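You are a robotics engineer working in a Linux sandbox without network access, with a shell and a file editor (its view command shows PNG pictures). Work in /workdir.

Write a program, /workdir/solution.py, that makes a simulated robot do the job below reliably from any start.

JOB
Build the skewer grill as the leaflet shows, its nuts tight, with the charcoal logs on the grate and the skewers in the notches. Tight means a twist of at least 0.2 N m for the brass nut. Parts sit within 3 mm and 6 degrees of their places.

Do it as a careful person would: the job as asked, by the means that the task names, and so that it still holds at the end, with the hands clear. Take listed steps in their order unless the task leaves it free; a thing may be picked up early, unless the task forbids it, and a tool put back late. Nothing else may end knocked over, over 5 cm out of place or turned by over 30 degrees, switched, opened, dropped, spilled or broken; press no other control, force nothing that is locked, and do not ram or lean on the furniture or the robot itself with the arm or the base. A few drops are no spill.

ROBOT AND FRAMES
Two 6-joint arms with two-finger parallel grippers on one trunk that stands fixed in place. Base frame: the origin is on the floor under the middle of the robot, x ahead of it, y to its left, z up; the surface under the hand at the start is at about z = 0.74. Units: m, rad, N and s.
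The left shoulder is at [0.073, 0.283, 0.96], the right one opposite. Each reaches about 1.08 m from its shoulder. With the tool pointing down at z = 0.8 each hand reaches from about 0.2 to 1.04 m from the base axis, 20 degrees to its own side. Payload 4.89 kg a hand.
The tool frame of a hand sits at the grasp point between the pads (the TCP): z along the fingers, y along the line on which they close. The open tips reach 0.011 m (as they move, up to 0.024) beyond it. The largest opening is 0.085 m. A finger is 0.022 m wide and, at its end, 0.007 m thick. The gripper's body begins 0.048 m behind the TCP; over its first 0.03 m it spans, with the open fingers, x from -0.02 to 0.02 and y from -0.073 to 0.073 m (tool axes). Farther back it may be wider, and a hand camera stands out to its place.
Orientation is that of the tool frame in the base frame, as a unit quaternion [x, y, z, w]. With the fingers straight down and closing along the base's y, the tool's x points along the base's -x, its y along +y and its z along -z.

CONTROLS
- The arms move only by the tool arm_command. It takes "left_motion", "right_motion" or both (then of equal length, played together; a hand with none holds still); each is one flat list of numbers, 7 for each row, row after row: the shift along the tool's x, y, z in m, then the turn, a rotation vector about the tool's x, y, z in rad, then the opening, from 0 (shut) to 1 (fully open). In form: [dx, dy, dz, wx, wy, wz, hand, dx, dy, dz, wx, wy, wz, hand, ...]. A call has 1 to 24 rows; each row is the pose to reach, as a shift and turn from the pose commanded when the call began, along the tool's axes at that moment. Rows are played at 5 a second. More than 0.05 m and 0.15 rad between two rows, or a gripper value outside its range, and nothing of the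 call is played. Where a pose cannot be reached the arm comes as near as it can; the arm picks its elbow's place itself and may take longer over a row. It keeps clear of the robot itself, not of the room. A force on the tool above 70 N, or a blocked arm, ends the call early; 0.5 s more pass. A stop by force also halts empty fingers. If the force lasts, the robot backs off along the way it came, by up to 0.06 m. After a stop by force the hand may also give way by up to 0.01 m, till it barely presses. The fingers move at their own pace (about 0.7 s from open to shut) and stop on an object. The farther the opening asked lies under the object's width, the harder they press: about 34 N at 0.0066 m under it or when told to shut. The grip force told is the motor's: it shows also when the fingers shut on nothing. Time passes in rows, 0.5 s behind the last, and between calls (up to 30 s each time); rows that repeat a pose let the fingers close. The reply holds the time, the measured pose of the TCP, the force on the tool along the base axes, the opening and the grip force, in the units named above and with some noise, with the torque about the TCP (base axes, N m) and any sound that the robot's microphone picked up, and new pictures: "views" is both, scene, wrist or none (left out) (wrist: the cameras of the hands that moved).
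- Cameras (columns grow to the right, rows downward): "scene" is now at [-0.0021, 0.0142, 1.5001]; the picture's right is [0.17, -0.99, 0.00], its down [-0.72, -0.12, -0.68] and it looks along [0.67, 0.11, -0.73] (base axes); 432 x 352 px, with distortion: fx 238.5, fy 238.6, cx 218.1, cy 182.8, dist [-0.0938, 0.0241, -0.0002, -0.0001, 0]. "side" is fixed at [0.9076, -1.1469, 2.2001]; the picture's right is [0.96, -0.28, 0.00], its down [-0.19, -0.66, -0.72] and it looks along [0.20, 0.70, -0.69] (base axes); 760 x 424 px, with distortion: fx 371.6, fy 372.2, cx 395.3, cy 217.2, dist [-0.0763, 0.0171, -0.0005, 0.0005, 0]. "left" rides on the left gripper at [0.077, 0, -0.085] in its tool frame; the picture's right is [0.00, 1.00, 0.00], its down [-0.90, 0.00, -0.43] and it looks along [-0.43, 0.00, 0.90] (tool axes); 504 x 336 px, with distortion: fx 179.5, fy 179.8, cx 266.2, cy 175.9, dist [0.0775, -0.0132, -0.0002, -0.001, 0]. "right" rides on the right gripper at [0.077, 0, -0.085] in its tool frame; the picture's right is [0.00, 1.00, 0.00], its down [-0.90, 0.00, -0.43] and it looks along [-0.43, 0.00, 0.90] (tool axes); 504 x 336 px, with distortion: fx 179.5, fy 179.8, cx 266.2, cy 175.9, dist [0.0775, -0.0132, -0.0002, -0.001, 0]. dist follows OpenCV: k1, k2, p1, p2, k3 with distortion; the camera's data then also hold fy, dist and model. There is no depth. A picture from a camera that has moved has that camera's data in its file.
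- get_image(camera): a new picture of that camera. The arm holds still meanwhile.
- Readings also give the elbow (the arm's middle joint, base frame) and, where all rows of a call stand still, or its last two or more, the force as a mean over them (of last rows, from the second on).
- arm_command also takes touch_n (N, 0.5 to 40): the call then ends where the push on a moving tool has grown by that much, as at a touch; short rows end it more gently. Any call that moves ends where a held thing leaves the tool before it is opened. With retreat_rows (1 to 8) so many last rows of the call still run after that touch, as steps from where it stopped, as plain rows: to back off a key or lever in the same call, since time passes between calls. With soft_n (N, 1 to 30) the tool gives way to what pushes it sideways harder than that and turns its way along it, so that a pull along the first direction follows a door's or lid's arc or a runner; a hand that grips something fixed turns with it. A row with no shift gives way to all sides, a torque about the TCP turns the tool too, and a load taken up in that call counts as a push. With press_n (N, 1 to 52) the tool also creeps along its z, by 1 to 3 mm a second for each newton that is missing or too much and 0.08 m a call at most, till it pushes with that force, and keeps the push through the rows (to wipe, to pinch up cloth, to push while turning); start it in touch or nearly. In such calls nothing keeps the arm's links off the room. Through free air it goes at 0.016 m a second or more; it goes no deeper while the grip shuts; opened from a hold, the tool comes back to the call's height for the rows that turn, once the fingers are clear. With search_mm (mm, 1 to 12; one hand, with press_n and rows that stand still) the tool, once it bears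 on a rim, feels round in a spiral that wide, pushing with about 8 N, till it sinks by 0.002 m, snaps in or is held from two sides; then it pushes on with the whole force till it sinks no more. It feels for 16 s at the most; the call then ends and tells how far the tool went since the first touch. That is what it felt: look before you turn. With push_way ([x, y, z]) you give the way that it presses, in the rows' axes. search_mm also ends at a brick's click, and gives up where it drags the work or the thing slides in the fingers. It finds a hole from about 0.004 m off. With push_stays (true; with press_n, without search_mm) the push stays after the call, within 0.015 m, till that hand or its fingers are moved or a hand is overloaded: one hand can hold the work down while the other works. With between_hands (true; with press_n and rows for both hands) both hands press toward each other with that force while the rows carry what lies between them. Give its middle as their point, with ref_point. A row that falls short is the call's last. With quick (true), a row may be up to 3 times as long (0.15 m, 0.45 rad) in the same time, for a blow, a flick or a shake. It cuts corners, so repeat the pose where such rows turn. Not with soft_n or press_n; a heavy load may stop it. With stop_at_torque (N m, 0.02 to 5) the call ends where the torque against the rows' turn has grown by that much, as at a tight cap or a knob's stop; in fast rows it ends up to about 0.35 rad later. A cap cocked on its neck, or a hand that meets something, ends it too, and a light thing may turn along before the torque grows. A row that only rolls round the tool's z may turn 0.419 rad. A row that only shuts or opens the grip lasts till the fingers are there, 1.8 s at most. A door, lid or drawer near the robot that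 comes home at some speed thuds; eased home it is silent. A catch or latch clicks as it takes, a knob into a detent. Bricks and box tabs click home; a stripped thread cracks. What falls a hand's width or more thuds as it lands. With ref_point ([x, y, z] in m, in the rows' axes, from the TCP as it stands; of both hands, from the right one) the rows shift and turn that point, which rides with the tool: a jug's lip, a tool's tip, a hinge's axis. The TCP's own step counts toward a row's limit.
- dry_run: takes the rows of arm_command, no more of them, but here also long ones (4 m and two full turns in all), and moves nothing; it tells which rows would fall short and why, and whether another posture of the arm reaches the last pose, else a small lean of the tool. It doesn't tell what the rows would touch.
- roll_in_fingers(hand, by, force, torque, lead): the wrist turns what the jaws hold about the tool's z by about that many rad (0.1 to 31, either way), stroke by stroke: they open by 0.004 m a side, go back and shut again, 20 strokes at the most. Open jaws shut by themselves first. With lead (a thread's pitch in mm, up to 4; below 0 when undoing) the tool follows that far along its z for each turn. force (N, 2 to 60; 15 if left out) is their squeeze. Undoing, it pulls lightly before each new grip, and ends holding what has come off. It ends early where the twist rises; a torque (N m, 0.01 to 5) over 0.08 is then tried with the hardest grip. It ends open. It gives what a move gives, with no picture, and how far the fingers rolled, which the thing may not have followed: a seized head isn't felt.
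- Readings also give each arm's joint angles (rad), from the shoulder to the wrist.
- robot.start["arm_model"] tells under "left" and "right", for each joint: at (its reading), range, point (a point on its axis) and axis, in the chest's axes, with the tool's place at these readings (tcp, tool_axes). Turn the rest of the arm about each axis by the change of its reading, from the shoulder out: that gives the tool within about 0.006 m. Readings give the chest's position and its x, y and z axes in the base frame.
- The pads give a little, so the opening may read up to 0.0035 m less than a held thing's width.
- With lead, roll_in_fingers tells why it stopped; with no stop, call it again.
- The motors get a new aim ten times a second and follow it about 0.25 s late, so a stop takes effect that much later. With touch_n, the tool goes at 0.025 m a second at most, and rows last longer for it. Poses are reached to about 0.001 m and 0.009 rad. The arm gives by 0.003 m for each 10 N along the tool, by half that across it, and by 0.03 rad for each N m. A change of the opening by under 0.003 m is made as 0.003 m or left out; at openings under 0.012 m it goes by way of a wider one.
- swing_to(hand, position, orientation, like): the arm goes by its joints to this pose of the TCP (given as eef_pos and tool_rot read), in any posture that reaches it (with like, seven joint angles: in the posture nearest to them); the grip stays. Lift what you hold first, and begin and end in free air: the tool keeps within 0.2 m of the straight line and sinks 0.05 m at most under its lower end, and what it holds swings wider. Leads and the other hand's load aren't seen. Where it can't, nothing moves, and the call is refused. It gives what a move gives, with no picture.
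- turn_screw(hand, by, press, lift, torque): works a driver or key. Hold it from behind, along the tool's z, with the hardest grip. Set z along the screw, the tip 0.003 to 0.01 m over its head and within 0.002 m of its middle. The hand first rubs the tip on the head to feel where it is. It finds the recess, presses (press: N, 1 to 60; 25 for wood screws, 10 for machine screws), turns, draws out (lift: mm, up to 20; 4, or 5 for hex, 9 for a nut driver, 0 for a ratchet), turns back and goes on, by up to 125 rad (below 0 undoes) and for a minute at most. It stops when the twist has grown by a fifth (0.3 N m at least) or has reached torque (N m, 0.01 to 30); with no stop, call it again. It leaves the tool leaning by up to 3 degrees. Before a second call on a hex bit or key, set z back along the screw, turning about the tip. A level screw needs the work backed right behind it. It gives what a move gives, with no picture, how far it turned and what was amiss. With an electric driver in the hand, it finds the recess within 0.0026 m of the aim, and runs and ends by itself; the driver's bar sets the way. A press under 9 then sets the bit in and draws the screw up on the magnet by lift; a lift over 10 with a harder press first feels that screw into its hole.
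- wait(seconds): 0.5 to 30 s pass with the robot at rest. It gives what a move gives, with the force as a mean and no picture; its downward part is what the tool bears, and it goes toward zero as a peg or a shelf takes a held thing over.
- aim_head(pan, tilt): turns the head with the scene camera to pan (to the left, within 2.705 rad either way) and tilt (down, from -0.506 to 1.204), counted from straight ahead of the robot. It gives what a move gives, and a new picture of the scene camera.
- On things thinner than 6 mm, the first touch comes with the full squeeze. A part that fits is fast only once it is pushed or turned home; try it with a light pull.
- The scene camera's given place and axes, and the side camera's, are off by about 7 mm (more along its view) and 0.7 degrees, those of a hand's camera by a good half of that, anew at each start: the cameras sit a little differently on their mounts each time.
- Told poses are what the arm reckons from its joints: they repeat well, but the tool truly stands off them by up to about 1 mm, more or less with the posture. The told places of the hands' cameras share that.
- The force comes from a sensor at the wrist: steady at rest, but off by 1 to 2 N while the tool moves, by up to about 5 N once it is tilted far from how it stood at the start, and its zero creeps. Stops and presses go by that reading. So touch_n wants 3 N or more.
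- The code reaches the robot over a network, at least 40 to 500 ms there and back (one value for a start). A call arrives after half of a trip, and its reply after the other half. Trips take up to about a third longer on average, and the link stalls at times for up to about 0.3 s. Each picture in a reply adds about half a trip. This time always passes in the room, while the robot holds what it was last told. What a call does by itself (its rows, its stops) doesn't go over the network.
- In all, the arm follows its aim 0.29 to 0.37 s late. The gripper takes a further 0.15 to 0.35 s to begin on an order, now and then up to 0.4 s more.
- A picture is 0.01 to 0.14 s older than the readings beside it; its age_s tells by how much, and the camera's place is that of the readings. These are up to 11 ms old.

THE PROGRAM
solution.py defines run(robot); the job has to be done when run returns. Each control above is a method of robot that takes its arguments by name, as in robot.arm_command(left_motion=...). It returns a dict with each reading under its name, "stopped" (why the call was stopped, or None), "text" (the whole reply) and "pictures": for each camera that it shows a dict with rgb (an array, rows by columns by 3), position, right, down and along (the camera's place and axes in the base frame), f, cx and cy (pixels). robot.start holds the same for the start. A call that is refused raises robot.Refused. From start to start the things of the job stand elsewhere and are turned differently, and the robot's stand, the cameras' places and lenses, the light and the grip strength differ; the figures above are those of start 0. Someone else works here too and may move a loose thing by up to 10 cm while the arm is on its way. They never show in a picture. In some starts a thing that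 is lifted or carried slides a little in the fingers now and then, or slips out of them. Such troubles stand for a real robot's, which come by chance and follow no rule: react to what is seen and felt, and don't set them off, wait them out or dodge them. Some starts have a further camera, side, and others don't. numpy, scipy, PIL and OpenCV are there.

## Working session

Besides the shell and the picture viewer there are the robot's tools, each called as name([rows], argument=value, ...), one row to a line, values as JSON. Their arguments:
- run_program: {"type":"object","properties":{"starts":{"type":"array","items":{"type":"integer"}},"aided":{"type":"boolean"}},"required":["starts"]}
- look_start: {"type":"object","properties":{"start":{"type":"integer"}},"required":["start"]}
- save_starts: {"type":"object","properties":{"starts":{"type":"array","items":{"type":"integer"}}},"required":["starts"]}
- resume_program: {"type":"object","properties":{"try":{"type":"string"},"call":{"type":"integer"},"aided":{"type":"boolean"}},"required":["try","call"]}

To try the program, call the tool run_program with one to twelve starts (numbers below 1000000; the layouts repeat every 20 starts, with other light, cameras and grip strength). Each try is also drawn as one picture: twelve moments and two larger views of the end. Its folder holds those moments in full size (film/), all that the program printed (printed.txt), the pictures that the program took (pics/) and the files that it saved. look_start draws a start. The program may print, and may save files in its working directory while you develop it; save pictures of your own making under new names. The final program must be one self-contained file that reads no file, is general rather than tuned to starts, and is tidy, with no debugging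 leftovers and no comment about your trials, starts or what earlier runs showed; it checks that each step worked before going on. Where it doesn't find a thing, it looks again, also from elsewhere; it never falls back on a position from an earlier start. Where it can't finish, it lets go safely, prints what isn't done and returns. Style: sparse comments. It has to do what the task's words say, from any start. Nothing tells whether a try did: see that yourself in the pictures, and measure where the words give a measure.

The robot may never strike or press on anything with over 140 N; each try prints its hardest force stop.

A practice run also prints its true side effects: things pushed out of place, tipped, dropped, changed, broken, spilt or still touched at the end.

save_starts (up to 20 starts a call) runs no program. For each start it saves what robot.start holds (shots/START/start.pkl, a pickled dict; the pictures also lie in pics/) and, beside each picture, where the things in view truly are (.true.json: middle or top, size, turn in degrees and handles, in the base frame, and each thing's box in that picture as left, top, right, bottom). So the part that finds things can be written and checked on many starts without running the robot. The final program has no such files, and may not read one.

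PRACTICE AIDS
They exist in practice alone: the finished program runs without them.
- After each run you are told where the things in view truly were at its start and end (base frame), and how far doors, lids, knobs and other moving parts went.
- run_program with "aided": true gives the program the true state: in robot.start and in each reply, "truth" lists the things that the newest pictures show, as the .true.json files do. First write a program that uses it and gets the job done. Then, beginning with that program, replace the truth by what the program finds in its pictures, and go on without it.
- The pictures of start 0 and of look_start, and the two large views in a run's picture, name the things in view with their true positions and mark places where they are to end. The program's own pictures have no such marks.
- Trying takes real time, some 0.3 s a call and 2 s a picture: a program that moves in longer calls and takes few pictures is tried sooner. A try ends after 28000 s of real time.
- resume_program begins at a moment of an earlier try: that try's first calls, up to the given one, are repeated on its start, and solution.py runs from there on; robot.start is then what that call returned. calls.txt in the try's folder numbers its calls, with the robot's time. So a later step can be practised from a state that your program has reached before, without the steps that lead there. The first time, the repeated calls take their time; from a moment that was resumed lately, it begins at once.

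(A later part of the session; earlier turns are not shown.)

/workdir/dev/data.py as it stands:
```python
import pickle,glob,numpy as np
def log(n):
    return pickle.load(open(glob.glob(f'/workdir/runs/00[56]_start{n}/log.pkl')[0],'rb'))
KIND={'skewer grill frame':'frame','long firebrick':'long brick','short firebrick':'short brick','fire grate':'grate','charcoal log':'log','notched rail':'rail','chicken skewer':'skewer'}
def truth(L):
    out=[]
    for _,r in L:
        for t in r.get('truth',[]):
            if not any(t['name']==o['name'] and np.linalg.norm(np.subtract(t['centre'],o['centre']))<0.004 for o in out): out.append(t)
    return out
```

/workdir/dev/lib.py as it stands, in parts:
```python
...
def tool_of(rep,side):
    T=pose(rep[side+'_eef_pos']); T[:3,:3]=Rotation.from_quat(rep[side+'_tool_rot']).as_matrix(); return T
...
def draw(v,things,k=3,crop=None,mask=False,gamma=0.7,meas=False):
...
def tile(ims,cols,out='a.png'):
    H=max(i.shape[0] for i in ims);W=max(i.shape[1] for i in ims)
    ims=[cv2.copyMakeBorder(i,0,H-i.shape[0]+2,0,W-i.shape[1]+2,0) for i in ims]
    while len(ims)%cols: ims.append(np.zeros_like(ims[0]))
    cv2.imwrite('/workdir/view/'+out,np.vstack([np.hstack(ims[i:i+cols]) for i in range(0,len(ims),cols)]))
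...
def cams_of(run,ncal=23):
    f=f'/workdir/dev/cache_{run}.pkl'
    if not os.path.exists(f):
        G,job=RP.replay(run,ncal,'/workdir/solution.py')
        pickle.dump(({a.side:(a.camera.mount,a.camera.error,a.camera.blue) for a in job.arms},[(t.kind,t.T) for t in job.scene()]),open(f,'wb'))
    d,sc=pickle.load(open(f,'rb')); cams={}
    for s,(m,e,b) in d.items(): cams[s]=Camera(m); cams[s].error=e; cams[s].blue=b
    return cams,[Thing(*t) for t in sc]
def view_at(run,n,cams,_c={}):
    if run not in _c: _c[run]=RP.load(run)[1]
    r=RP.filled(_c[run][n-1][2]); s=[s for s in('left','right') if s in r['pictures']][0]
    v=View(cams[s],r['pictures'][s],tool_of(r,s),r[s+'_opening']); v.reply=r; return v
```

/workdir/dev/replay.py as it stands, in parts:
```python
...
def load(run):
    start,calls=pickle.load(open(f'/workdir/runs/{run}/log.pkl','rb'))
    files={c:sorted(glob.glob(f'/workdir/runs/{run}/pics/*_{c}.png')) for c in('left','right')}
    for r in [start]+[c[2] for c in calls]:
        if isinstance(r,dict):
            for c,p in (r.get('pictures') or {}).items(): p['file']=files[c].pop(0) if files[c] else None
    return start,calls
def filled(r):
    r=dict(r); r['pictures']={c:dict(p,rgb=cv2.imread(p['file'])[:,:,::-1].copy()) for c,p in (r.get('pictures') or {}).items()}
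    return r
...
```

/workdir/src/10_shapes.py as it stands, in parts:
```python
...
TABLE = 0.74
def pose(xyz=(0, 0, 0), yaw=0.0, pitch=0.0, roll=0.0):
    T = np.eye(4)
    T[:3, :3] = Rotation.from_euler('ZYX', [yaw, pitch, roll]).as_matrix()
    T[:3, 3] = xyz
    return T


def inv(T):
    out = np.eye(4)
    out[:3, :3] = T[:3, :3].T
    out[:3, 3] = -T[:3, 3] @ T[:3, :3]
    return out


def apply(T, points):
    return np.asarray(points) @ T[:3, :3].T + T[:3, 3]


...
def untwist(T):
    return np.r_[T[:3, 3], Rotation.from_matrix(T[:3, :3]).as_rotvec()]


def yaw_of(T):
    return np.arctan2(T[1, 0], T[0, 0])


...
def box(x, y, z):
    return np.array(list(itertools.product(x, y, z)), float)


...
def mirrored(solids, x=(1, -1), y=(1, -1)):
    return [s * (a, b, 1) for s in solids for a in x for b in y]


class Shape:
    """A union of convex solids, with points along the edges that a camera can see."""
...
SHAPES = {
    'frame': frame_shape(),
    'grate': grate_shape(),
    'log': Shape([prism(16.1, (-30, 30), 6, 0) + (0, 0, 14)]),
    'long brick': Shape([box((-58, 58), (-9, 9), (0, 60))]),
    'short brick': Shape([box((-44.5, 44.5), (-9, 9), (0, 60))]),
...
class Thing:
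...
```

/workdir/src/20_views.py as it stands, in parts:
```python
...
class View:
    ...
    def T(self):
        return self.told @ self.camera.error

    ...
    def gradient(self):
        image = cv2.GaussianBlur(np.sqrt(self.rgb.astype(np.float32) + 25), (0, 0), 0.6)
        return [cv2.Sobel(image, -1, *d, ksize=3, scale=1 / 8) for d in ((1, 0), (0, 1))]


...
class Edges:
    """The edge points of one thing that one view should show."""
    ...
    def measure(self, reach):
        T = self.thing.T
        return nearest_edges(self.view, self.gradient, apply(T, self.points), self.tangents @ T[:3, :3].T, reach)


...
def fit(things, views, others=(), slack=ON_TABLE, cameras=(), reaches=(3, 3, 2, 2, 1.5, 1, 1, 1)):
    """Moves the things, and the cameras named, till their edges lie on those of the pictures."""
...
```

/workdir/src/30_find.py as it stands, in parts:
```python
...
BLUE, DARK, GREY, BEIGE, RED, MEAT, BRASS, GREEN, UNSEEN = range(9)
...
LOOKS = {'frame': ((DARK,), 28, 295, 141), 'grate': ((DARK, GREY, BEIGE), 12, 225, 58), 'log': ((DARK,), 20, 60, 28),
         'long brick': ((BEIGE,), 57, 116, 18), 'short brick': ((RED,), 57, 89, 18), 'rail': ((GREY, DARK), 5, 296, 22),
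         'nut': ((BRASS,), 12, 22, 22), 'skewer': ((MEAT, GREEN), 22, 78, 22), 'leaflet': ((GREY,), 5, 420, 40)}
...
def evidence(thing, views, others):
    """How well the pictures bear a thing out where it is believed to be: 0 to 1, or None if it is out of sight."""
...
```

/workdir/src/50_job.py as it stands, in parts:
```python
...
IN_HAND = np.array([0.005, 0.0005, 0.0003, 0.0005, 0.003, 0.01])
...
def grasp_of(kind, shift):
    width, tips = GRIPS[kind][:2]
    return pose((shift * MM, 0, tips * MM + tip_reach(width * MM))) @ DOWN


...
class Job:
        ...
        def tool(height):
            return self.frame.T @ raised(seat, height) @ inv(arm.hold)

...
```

View /workdir/view/l6.png

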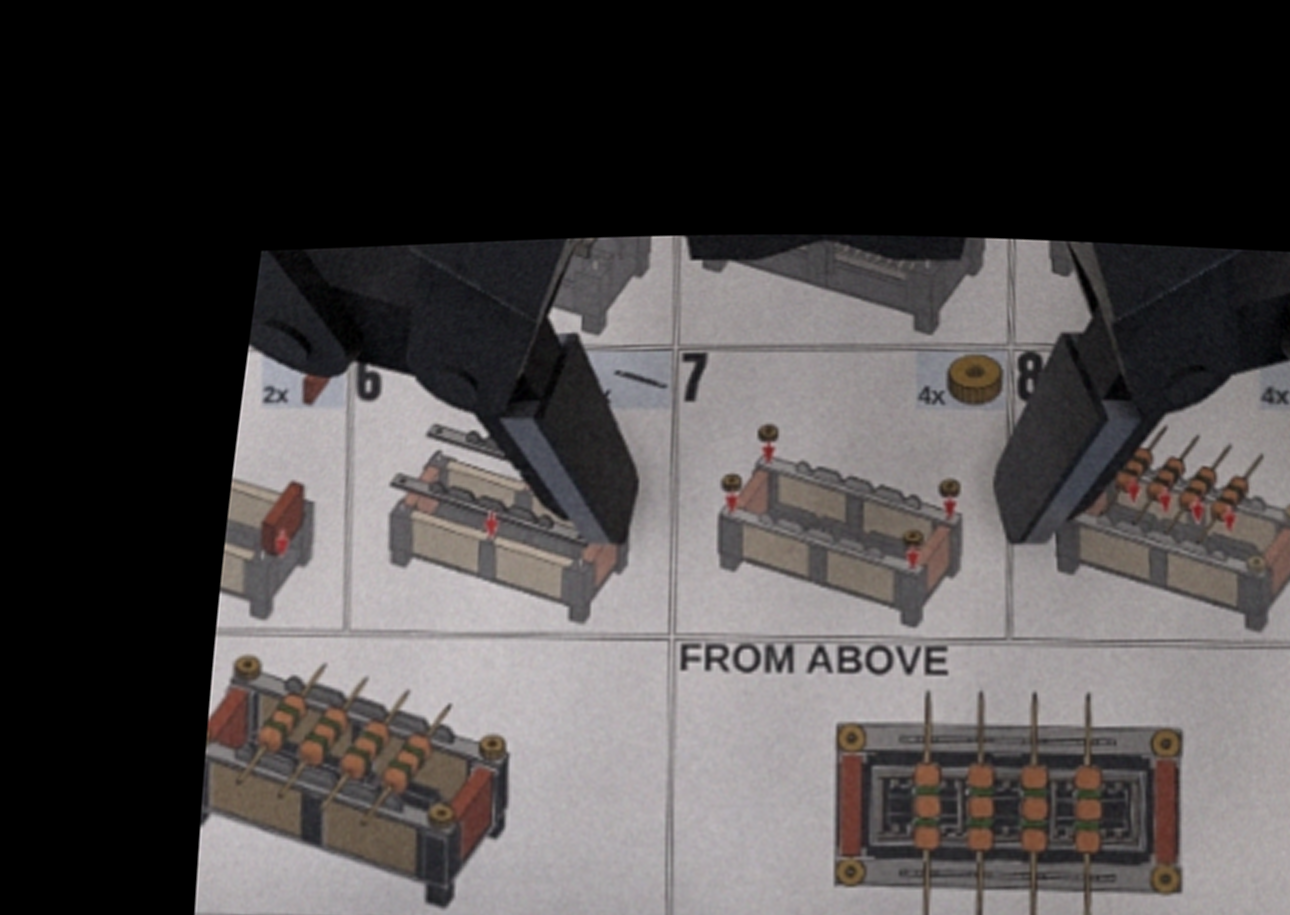

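```bash
cd /workdir && export OMP_NUM_THREADS=1 OPENBLAS_NUM_THREADS=1 && cat > dev/u6.py <<'E'
from lib import *
for run in ('008_start2','008_start0','008_start3','008_start5'):
    cams,sc=cams_of(run); calls=RP.load(run)[1]; views=[]
    for n in range(2,11):
        r=RP.filled(calls[n-1][2])
        views+=[View(cams[s],p,tool_of(r,s),r[s+'_opening']) for s,p in r['pictures'].items()]
    sk=[t for t in sc if t.kind=='skewer']; c=np.mean([t.T[:3,3] for t in sk],0); yaw=np.angle(np.sum([np.exp(2j*yaw_of(t.T)) for t in sk]))/2
    views=sorted(views,key=lambda v:np.linalg.norm(v.T[:3,3]-c))[:8]
    out=[]
    for h in (8,):
      best=[]
      for a in range(214,238,2):
        SHAPES['board']=Shape([box((-a/2,a/2),(-a/2,a/2),(0,h))],step=5); LOOKS['board']=((GREY,BEIGE),8,a,a)
        t=Thing('board',pose((c[0],c[1],TABLE),yaw)); fit([t],views,sc,reaches=(8,6,4,3,2,1.5,1,1))
        ox=[];oy=[]
        for v in views:
            e=Edges(t,v,v.gradient(),sc+[t]); 
            if len(e.points)<4: continue
            p,g,o,w=e.measure(2); gl=g@t.T[:3,:3]
            m=e.rim&(e.points[:,2]>0.007)&(w>0.3)
            for k,l in((0,ox),(1,oy)):
                mm=m&(abs(e.tangents[:,1-k])>0.9); l+=list(o[mm]/gl[mm,k]*np.sign(e.points[mm,k])*1000)
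        best.append((round(a+2*np.median(ox),1),round(a+2*np.median(oy),1)))
      print(run,np.median(best,0),(apply(inv(t.T),np.array([s.T[:3,3] for s in sk]))*1000).round().tolist(),np.degrees(yaw).round())
E
cd dev && python3 u6.py
```

```text
008_start2 [229.65 223.75] [[-5.0, 94.0, 19.0], [-3.0, -59.0, 19.0], [-5.0, 44.0, 19.0], [-5.0, -7.0, 19.0]] -24.0
008_start0 [228.05 224.85] [[-3.0, -95.0, 19.0], [-5.0, 57.0, 19.0], [-4.0, -45.0, 19.0], [-3.0, 6.0, 19.0]] -3.0
008_start3 [226.3  224.45] [[-1.0, -8.0, 19.0], [-2.0, 43.0, 19.0], [-3.0, -59.0, 19.0], [-2.0, 95.0, 19.0]] 13.0
008_start5 [226.85 224.8 ] [[-2.0, -7.0, 19.0], [-2.0, -59.0, 19.0], [-3.0, 95.0, 19.0], [-4.0, 43.0, 19.0]] 19.0
```

```bash
cd /workdir && export OMP_NUM_THREADS=1 OPENBLAS_NUM_THREADS=1 && sed -n '/^135 /,/^161 /p' runs/008_start5/notes.txt | cut -c1-130; cat > dev/u7.py <<'E'
from lib import *
run='008_start5'; cams,sc=cams_of(run); ims=[]
for n,k in((101,'long brick'),(141,'short brick'),(142,'short brick'),(143,'short brick'),(154,'short brick'),(155,'short brick')):
    v=view_at(run,n,cams); T0=v.tool@inv(grasp_of(k,0))
    t=Thing(k,T0); fit([t],[v],(),IN_HAND); print(n,untwist(inv(T0)@t.T)*1000,evidence(t,[v],()))
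    ims.append(draw(v,[t],4,(200,40,330,200)))
tile(ims,3)
E
cd dev && python3 u7.py
```

```text
101 [-1.2  -0.06 -0.05  0.04 -0.03  3.41] 0.8987341772151899
141 [-0.49  0.27 -0.2  -0.01  0.24 -3.26] 0.9027777777777778
142 [-1.26  0.36 -0.05 -0.04  0.72 -4.83] 1.0
143 [-1.36  0.41 -0.02 -0.03  0.83 -5.66] 0.9864864864864865
154 [-1.3   0.14 -0.17  0.01  0.37 -0.89] 0.7702702702702703
155 [-1.34  0.12 -0.07 -0.01  0.55  0.36] 0.9324324324324325
```

View /workdir/view/a.png

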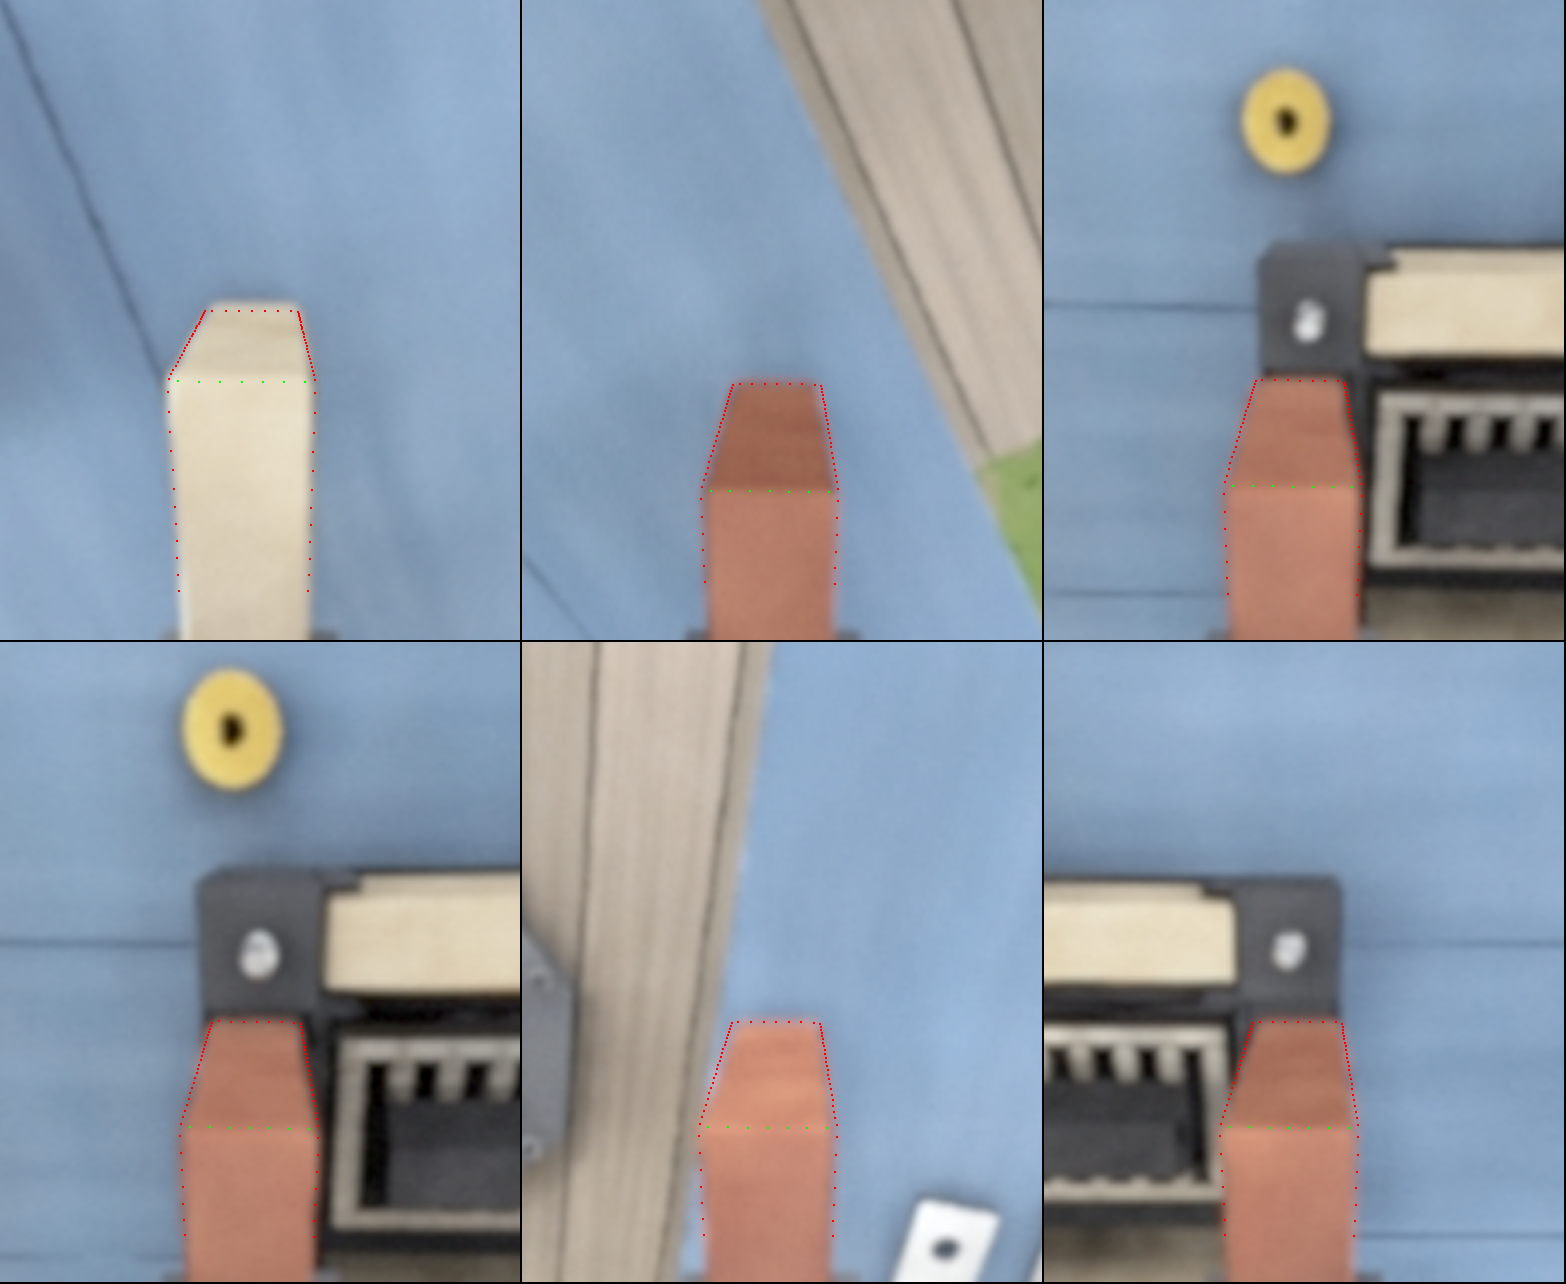

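```bash
cd /workdir && export OMP_NUM_THREADS=1 OPENBLAS_NUM_THREADS=1 && grep -n "choose long" runs/008_start[35]/notes.txt | cut -c1-120; cat > dev/u7.py <<'E'
from lib import *
for run,ns in(('008_start5',(87,88,89,101,102,103,114,115,116)),('008_start3',(100,101,102,114))):
  cams,sc=cams_of(run); ims=[]
  for n in ns:
    try: v=view_at(run,n,cams)
    except Exception: continue
    if abs(v.opening-0.018)>0.002: continue
    k='long brick';T0=v.tool@inv(grasp_of(k,0))
    t=Thing(k,T0); fit([t],[v],(),IN_HAND); print(n,v.side if 0 else '',untwist(inv(T0)@t.T)*1000,round(evidence(t,[v],()),2))
    e=Edges(t,v,v.gradient(),[t]); p,g,o,w=e.measure(2); gl=g@t.T[:3,:3]
    for name,m in(('bottom',(abs(e.tangents[:,1])>.9)&(e.points[:,2]<.01)),('top',(abs(e.tangents[:,1])>.9)&(e.points[:,2]>.05))):
        print('    ',name,(o[m]/gl[m,0]*1000).round(1),w[m].round(1))
    m=abs(e.tangents[:,2])>.9; print('     vert',[(np.median(o[m&(e.points[:,1]*s>0)]/gl[m&(e.points[:,1]*s>0),1])*1000).round(2) for s in(1,-1)],w[m].sum().round(1))
    m=abs(e.tangents[:,0])>.9; print('     long',[(np.median(o[m&(e.points[:,1]*s>0)]/gl[m&(e.points[:,1]*s>0),1])*1000).round(2) for s in(1,-1)],w[m].sum().round(1))
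E
cd dev && python3 u7.py
```

```text
runs/008_start3/notes.txt:59:76 choose long brick [564.7 207.7] (-63.4, 58.0) 0.1 left (0, 0.048)
runs/008_start3/notes.txt:73:89 choose long brick [462.0 325.2] (63.4, -58.0) 0.2 left (0, 0.048)
runs/008_start3/notes.txt:77:94 choose long brick [468.4 320.1] (63.4, -58.0) 0.2 left (0, 0.048)
runs/008_start3/notes.txt:91:108 choose long brick [912.2 280.3] (63.4, 58.0) 0.7 left (0, 0.048)
runs/008_start5/notes.txt:64:82 choose long brick [662.1 352.4] (63.4, -58.0) 0.2 left (0, 0.048)
runs/008_start5/notes.txt:78:95 choose long brick [557.9 413.2] (63.4, 58.0) 0.2 left (0, 0.048)
runs/008_start5/notes.txt:92:108 choose long brick [804.0 365.4] (-63.4, 58.0) 0.2 left (0, 0.048)
runs/008_start5/notes.txt:106:121 choose long brick [598.8 191.7] (-63.4, -58.0) 30.1 left (-15, 0.025)
88  [ 0.12 -0.05 -0.05  0.02  0.38 -1.03] 0.91
     bottom [-1.4 -1.6 -1.5 -1.5 -1.5 -1.4 -0.8] [1.3 1.4 1.4 1.4 1.4 1.4 1.3]
     top [-0.2  0.1 -0.1 -0.2 -0.1 -0.4 -2.2] [0.2 0.1 0.1 0.  0.  0.1 0.7]
     vert [np.float64(0.23), np.float64(0.02)] 35.6
     long [np.float64(-0.29), np.float64(0.03)] 27.4
89  [-0.61  0.26 -0.07 -0.02  0.46  1.52] 0.89
     bottom [-1.1 -1.2 -1.2 -1.2 -1.1 -1.1 -0.7] [1.5 1.5 1.5 1.5 1.5 1.5 1.5]
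     top [0.6 0.6 0.6 0.6 0.6 0.7 1.9] [0.6 0.4 0.4 0.3 0.3 0.4 0. ]
     vert [np.float64(-0.09), np.float64(-0.02)] 36.6
     long [np.float64(-0.14), np.float64(0.13)] 31.3
101  [-1.2  -0.06 -0.05  0.04 -0.03  3.41] 0.9
     bottom [-1.2 -1.3 -1.3 -1.3 -1.4 -1.4 -0.8] [1.2 1.3 1.3 1.3 1.3 1.3 1.1]
     top [-0.5 -0.9 -0.8 -0.8 -0.8 -0.8 -1.5] [0.6 0.6 0.5 0.5 0.5 0.5 1.2]
     vert [np.float64(0.07), np.float64(0.14)] 32.5
     long [np.float64(-0.26), np.float64(0.06)] 30.5
102  [-2.11  0.13  0.04  0.03  0.68  0.13] 0.94
     bottom [-0.7 -1.  -1.1 -1.  -1.  -1.  -0.6] [1.4 1.5 1.5 1.5 1.5 1.5 1.4]
     top [0.5 0.8 0.8 0.7 0.7 0.8 1. ] [0.3 0.6 0.5 0.6 0.6 0.6 0.3]
     vert [np.float64(0.25), np.float64(0.11)] 36.0
     long [np.float64(0.07), np.float64(-0.34)] 31.7
103  [-2.15  0.11  0.05  0.03  0.94 -0.3 ] 0.97
     bottom [-0.6 -0.7 -0.7 -0.7 -0.7 -0.7 -0.3] [1.4 1.4 1.4 1.4 1.4 1.4 1.4]
     top [0.5 0.8 0.8 0.7 0.8 0.8 1. ] [0.4 0.5 0.5 0.5 0.5 0.6 0.3]
     vert [np.float64(0.09), np.float64(0.14)] 35.9
     long [np.float64(0.1), np.float64(-0.35)] 32.9
114  [-0.68 -0.02 -0.1   0.01 -0.37  2.32] 0.92
     bottom [-1.3 -1.4 -1.4 -1.4 -1.4 -1.4 -0.5] [1.  1.1 1.2 1.2 1.2 1.1 0.9]
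     top [-1.  -1.1 -0.9 -1.  -1.  -1.1 -2. ] [0.8 0.7 0.7 0.7 0.7 0.6 1. ]
     vert [np.float64(-0.0), np.float64(0.17)] 30.5
     long [np.float64(-0.36), np.float64(0.14)] 30.1
115  [-1.42  0.08  0.03  0.04  0.65 -1.95] 0.94
     bottom [-0.7 -1.1 -1.1 -1.1 -1.1 -1.  -0.7] [1.4 1.5 1.5 1.5 1.5 1.5 1.4]
     top [0.1 0.1 0.1 0.  0.1 0.2 0.4] [0.5 0.5 0.5 0.5 0.5 0.5 0.4]
     vert [np.float64(0.35), np.float64(0.28)] 35.2
     long [np.float64(-0.03), np.float64(-0.14)] 31.0
116  [-1.46  0.13  0.03  0.04  0.65 -1.77] 0.94
     bottom [-0.8 -1.  -1.  -0.9 -0.9 -0.9 -0.4] [1.4 1.4 1.4 1.4 1.4 1.4 1.4]
     top [ 0.   0.  -0.  -0.   0.   0.1  0.3] [0.5 0.3 0.5 0.5 0.5 0.4 0.3]
     vert [np.float64(0.11), np.float64(0.36)] 35.5
     long [np.float64(0.01), np.float64(-0.16)] 30.5
101  [ 2.72 -0.1  -0.05  0.01  0.05  3.29] 0.89
     bottom [-1.8 -1.8 -1.6 -1.7 -1.7 -1.8 -1.3] [1.4 1.5 1.4 1.4 1.4 1.4 1.4]
     top [-1.1  0.1 -1.  -1.  -1.  -1.   1.9] [0.5 0.1 0.2 0.3 0.3 0.2 0. ]
     vert [np.float64(-0.05), np.float64(0.01)] 41.8
     long [np.float64(-0.67), np.float64(0.09)] 27.5
102  [ 2.3   0.08 -0.08 -0.01 -0.1   2.2 ] 0.89
     bottom [-1.4 -1.5 -1.4 -1.4 -1.4 -1.4 -1. ] [1.5 1.5 1.5 1.5 1.5 1.5 1.5]
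     top [-1.1 -0.5 -0.3 -0.1  0.   0.1 -0.2] [0.1 0.2 0.2 0.2 0.3 0.3 0.3]
     vert [np.float64(-0.1), np.float64(0.03)] 43.0
     long [np.float64(-0.41), np.float64(0.12)] 28.4
114  [ 1.07  0.05 -0.09 -0.   -0.29  0.75] 0.88
     bottom [-1.2 -1.4 -1.3 -1.3 -1.3 -1.4 -1.1] [1.4 1.4 1.4 1.4 1.4 1.4 1.3]
     top [-0.3 -0.7 -0.7 -0.7 -0.7 -0.8 -0.5] [0.1 0.7 0.8 0.8 0.7 0.6 0.6]
     vert [np.float64(-0.17), np.float64(0.12)] 39.1
     long [np.float64(-0.23), np.float64(0.17)] 30.5
```

```bash
cd /workdir && export OMP_NUM_THREADS=1 OPENBLAS_NUM_THREADS=1 && cat > dev/u7.py <<'E'
from lib import *
seen={}
for c in RP.load('008_start5')[1][:23]:
    for t in c[2].get('truth',[]): seen[t['name']]={k:v for k,v in t.items() if k not in('centre','box','name')}
for k,v in seen.items(): print(k,str(v)[:150])
def brick(a,b,r):
    arc=[(a-r+r*np.cos(t),b-r+r*np.sin(t),z) for t in np.linspace(0,np.pi/2,4) for z in(0,60)]
    return Shape([np.vstack(mirrored([np.array(arc)]))])
data={'long brick':[('008_start5',n) for n in(88,89,101,102,103,114,115,116)]+[('008_start3',n) for n in(101,102,114)],'short brick':[('008_start5',n) for n in(141,142,143,154,155,156)]}
for k,a in(('long brick',58),('short brick',44.5)):
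  V=[view_at(run,n,cams_of(run)[0]) for run,n in data[k]]
  for r in(0.01,1,1.5,2,2.5):
    SHAPES[k]=brick(a,9,r); out=[]
    for v in V:
        T0=v.tool@inv(grasp_of(k,0)); t=Thing(k,T0); fit([t],[v],(),IN_HAND)
        e=Edges(t,v,v.gradient(),[t]); p,g,o,w=e.measure(2); gl=g@t.T[:3,:3]
        m=(abs(e.tangents[:,1])>.95)&(e.points[:,2]<.01); m2=(abs(e.tangents[:,1])>.95)&(e.points[:,2]>.05)
        out.append((untwist(inv(T0)@t.T)[0]*1000,np.median(o[m]/gl[m,0]*1000),np.median(o[m2]/gl[m2,0]*1000),evidence(t,[v],())))
    out=np.array(out); print(k,r,'x',out[:,0].round(1),'bottom',out[:,1].mean().round(2),'top',out[:,2].mean().round(2),'ev',out[:,3].mean().round(2))
E
cd dev && python3 u7.py
```

```text
skewer grill frame {'size': [0.295, 0.141, 0.106], 'yaw': -90.0, 'tilt': 0, 'foot_top_z': [0.74, 0.846]}
long firebrick {'size': [0.116, 0.018, 0.06], 'yaw': -126.0, 'tilt': 0, 'foot_top_z': [0.74, 0.8]}
short firebrick {'size': [0.089, 0.018, 0.06], 'yaw': 101.0, 'tilt': 0, 'foot_top_z': [0.74, 0.8]}
fire grate {'size': [0.225, 0.058, 0.018], 'yaw': -5.0, 'tilt': 0, 'foot_top_z': [0.74, 0.758]}
charcoal log {'size': [0.028, 0.032, 0.06], 'yaw': -62.0, 'tilt': 90, 'foot_top_z': [0.74, 0.768]}
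notched rail {'size': [0.296, 0.022, 0.022], 'yaw': -90.0, 'tilt': 0, 'foot_top_z': [0.74, 0.762]}
chicken skewer {'size': [0.023, 0.023, 0.2], 'yaw': -73.0, 'tilt': 90, 'foot_top_z': [0.748, 0.771]}
long brick 0.01 x [ 0.2 -0.5 -1.2 -2.1 -2.  -0.6 -1.3 -1.4  2.1  1.9  1.1] bottom -1.16 top -0.1 ev 0.91
long brick 1 x [-0.8 -1.4 -2.  -2.9 -2.7 -1.6 -2.2 -2.2  1.3  1.1  0.2] bottom -0.32 top 0.15 ev 0.98
long brick 1.5 x [-1.2 -1.6 -2.3 -3.1 -2.9 -1.9 -2.4 -2.3  1.1  0.9 -0.1] bottom -0.09 top 0.11 ev 0.98
long brick 2 x [-1.4 -1.8 -2.5 -3.2 -3.1 -2.  -2.5 -2.4  1.   0.8 -0.3] bottom 0.05 top 0.16 ev 0.97
long brick 2.5 x [-1.5 -2.  -2.6 -3.5 -3.5 -2.2 -2.6 -2.6  0.9  0.7 -0.5] bottom 0.22 top 0.19 ev 0.96
short brick 0.01 x [-0.6 -1.2 -1.3 -1.3 -1.3 -1.3] bottom -0.24 top -0.11 ev 0.95
short brick 1 x [-0.7 -1.4 -1.5 -1.2 -1.5 -1.4] bottom -0.13 top -0.05 ev 0.98
short brick 1.5 x [-0.8 -1.5 -1.6 -1.2 -1.6 -1.6] bottom -0.09 top 0.03 ev 0.98
short brick 2 x [-0.9 -1.6 -1.7 -1.4 -1.7 -1.7] bottom -0.01 top 0.12 ev 0.98
short brick 2.5 x [-0.9 -1.7 -1.7 -1.5 -1.8 -1.7] bottom 0.05 top 0.19 ev 0.97
```

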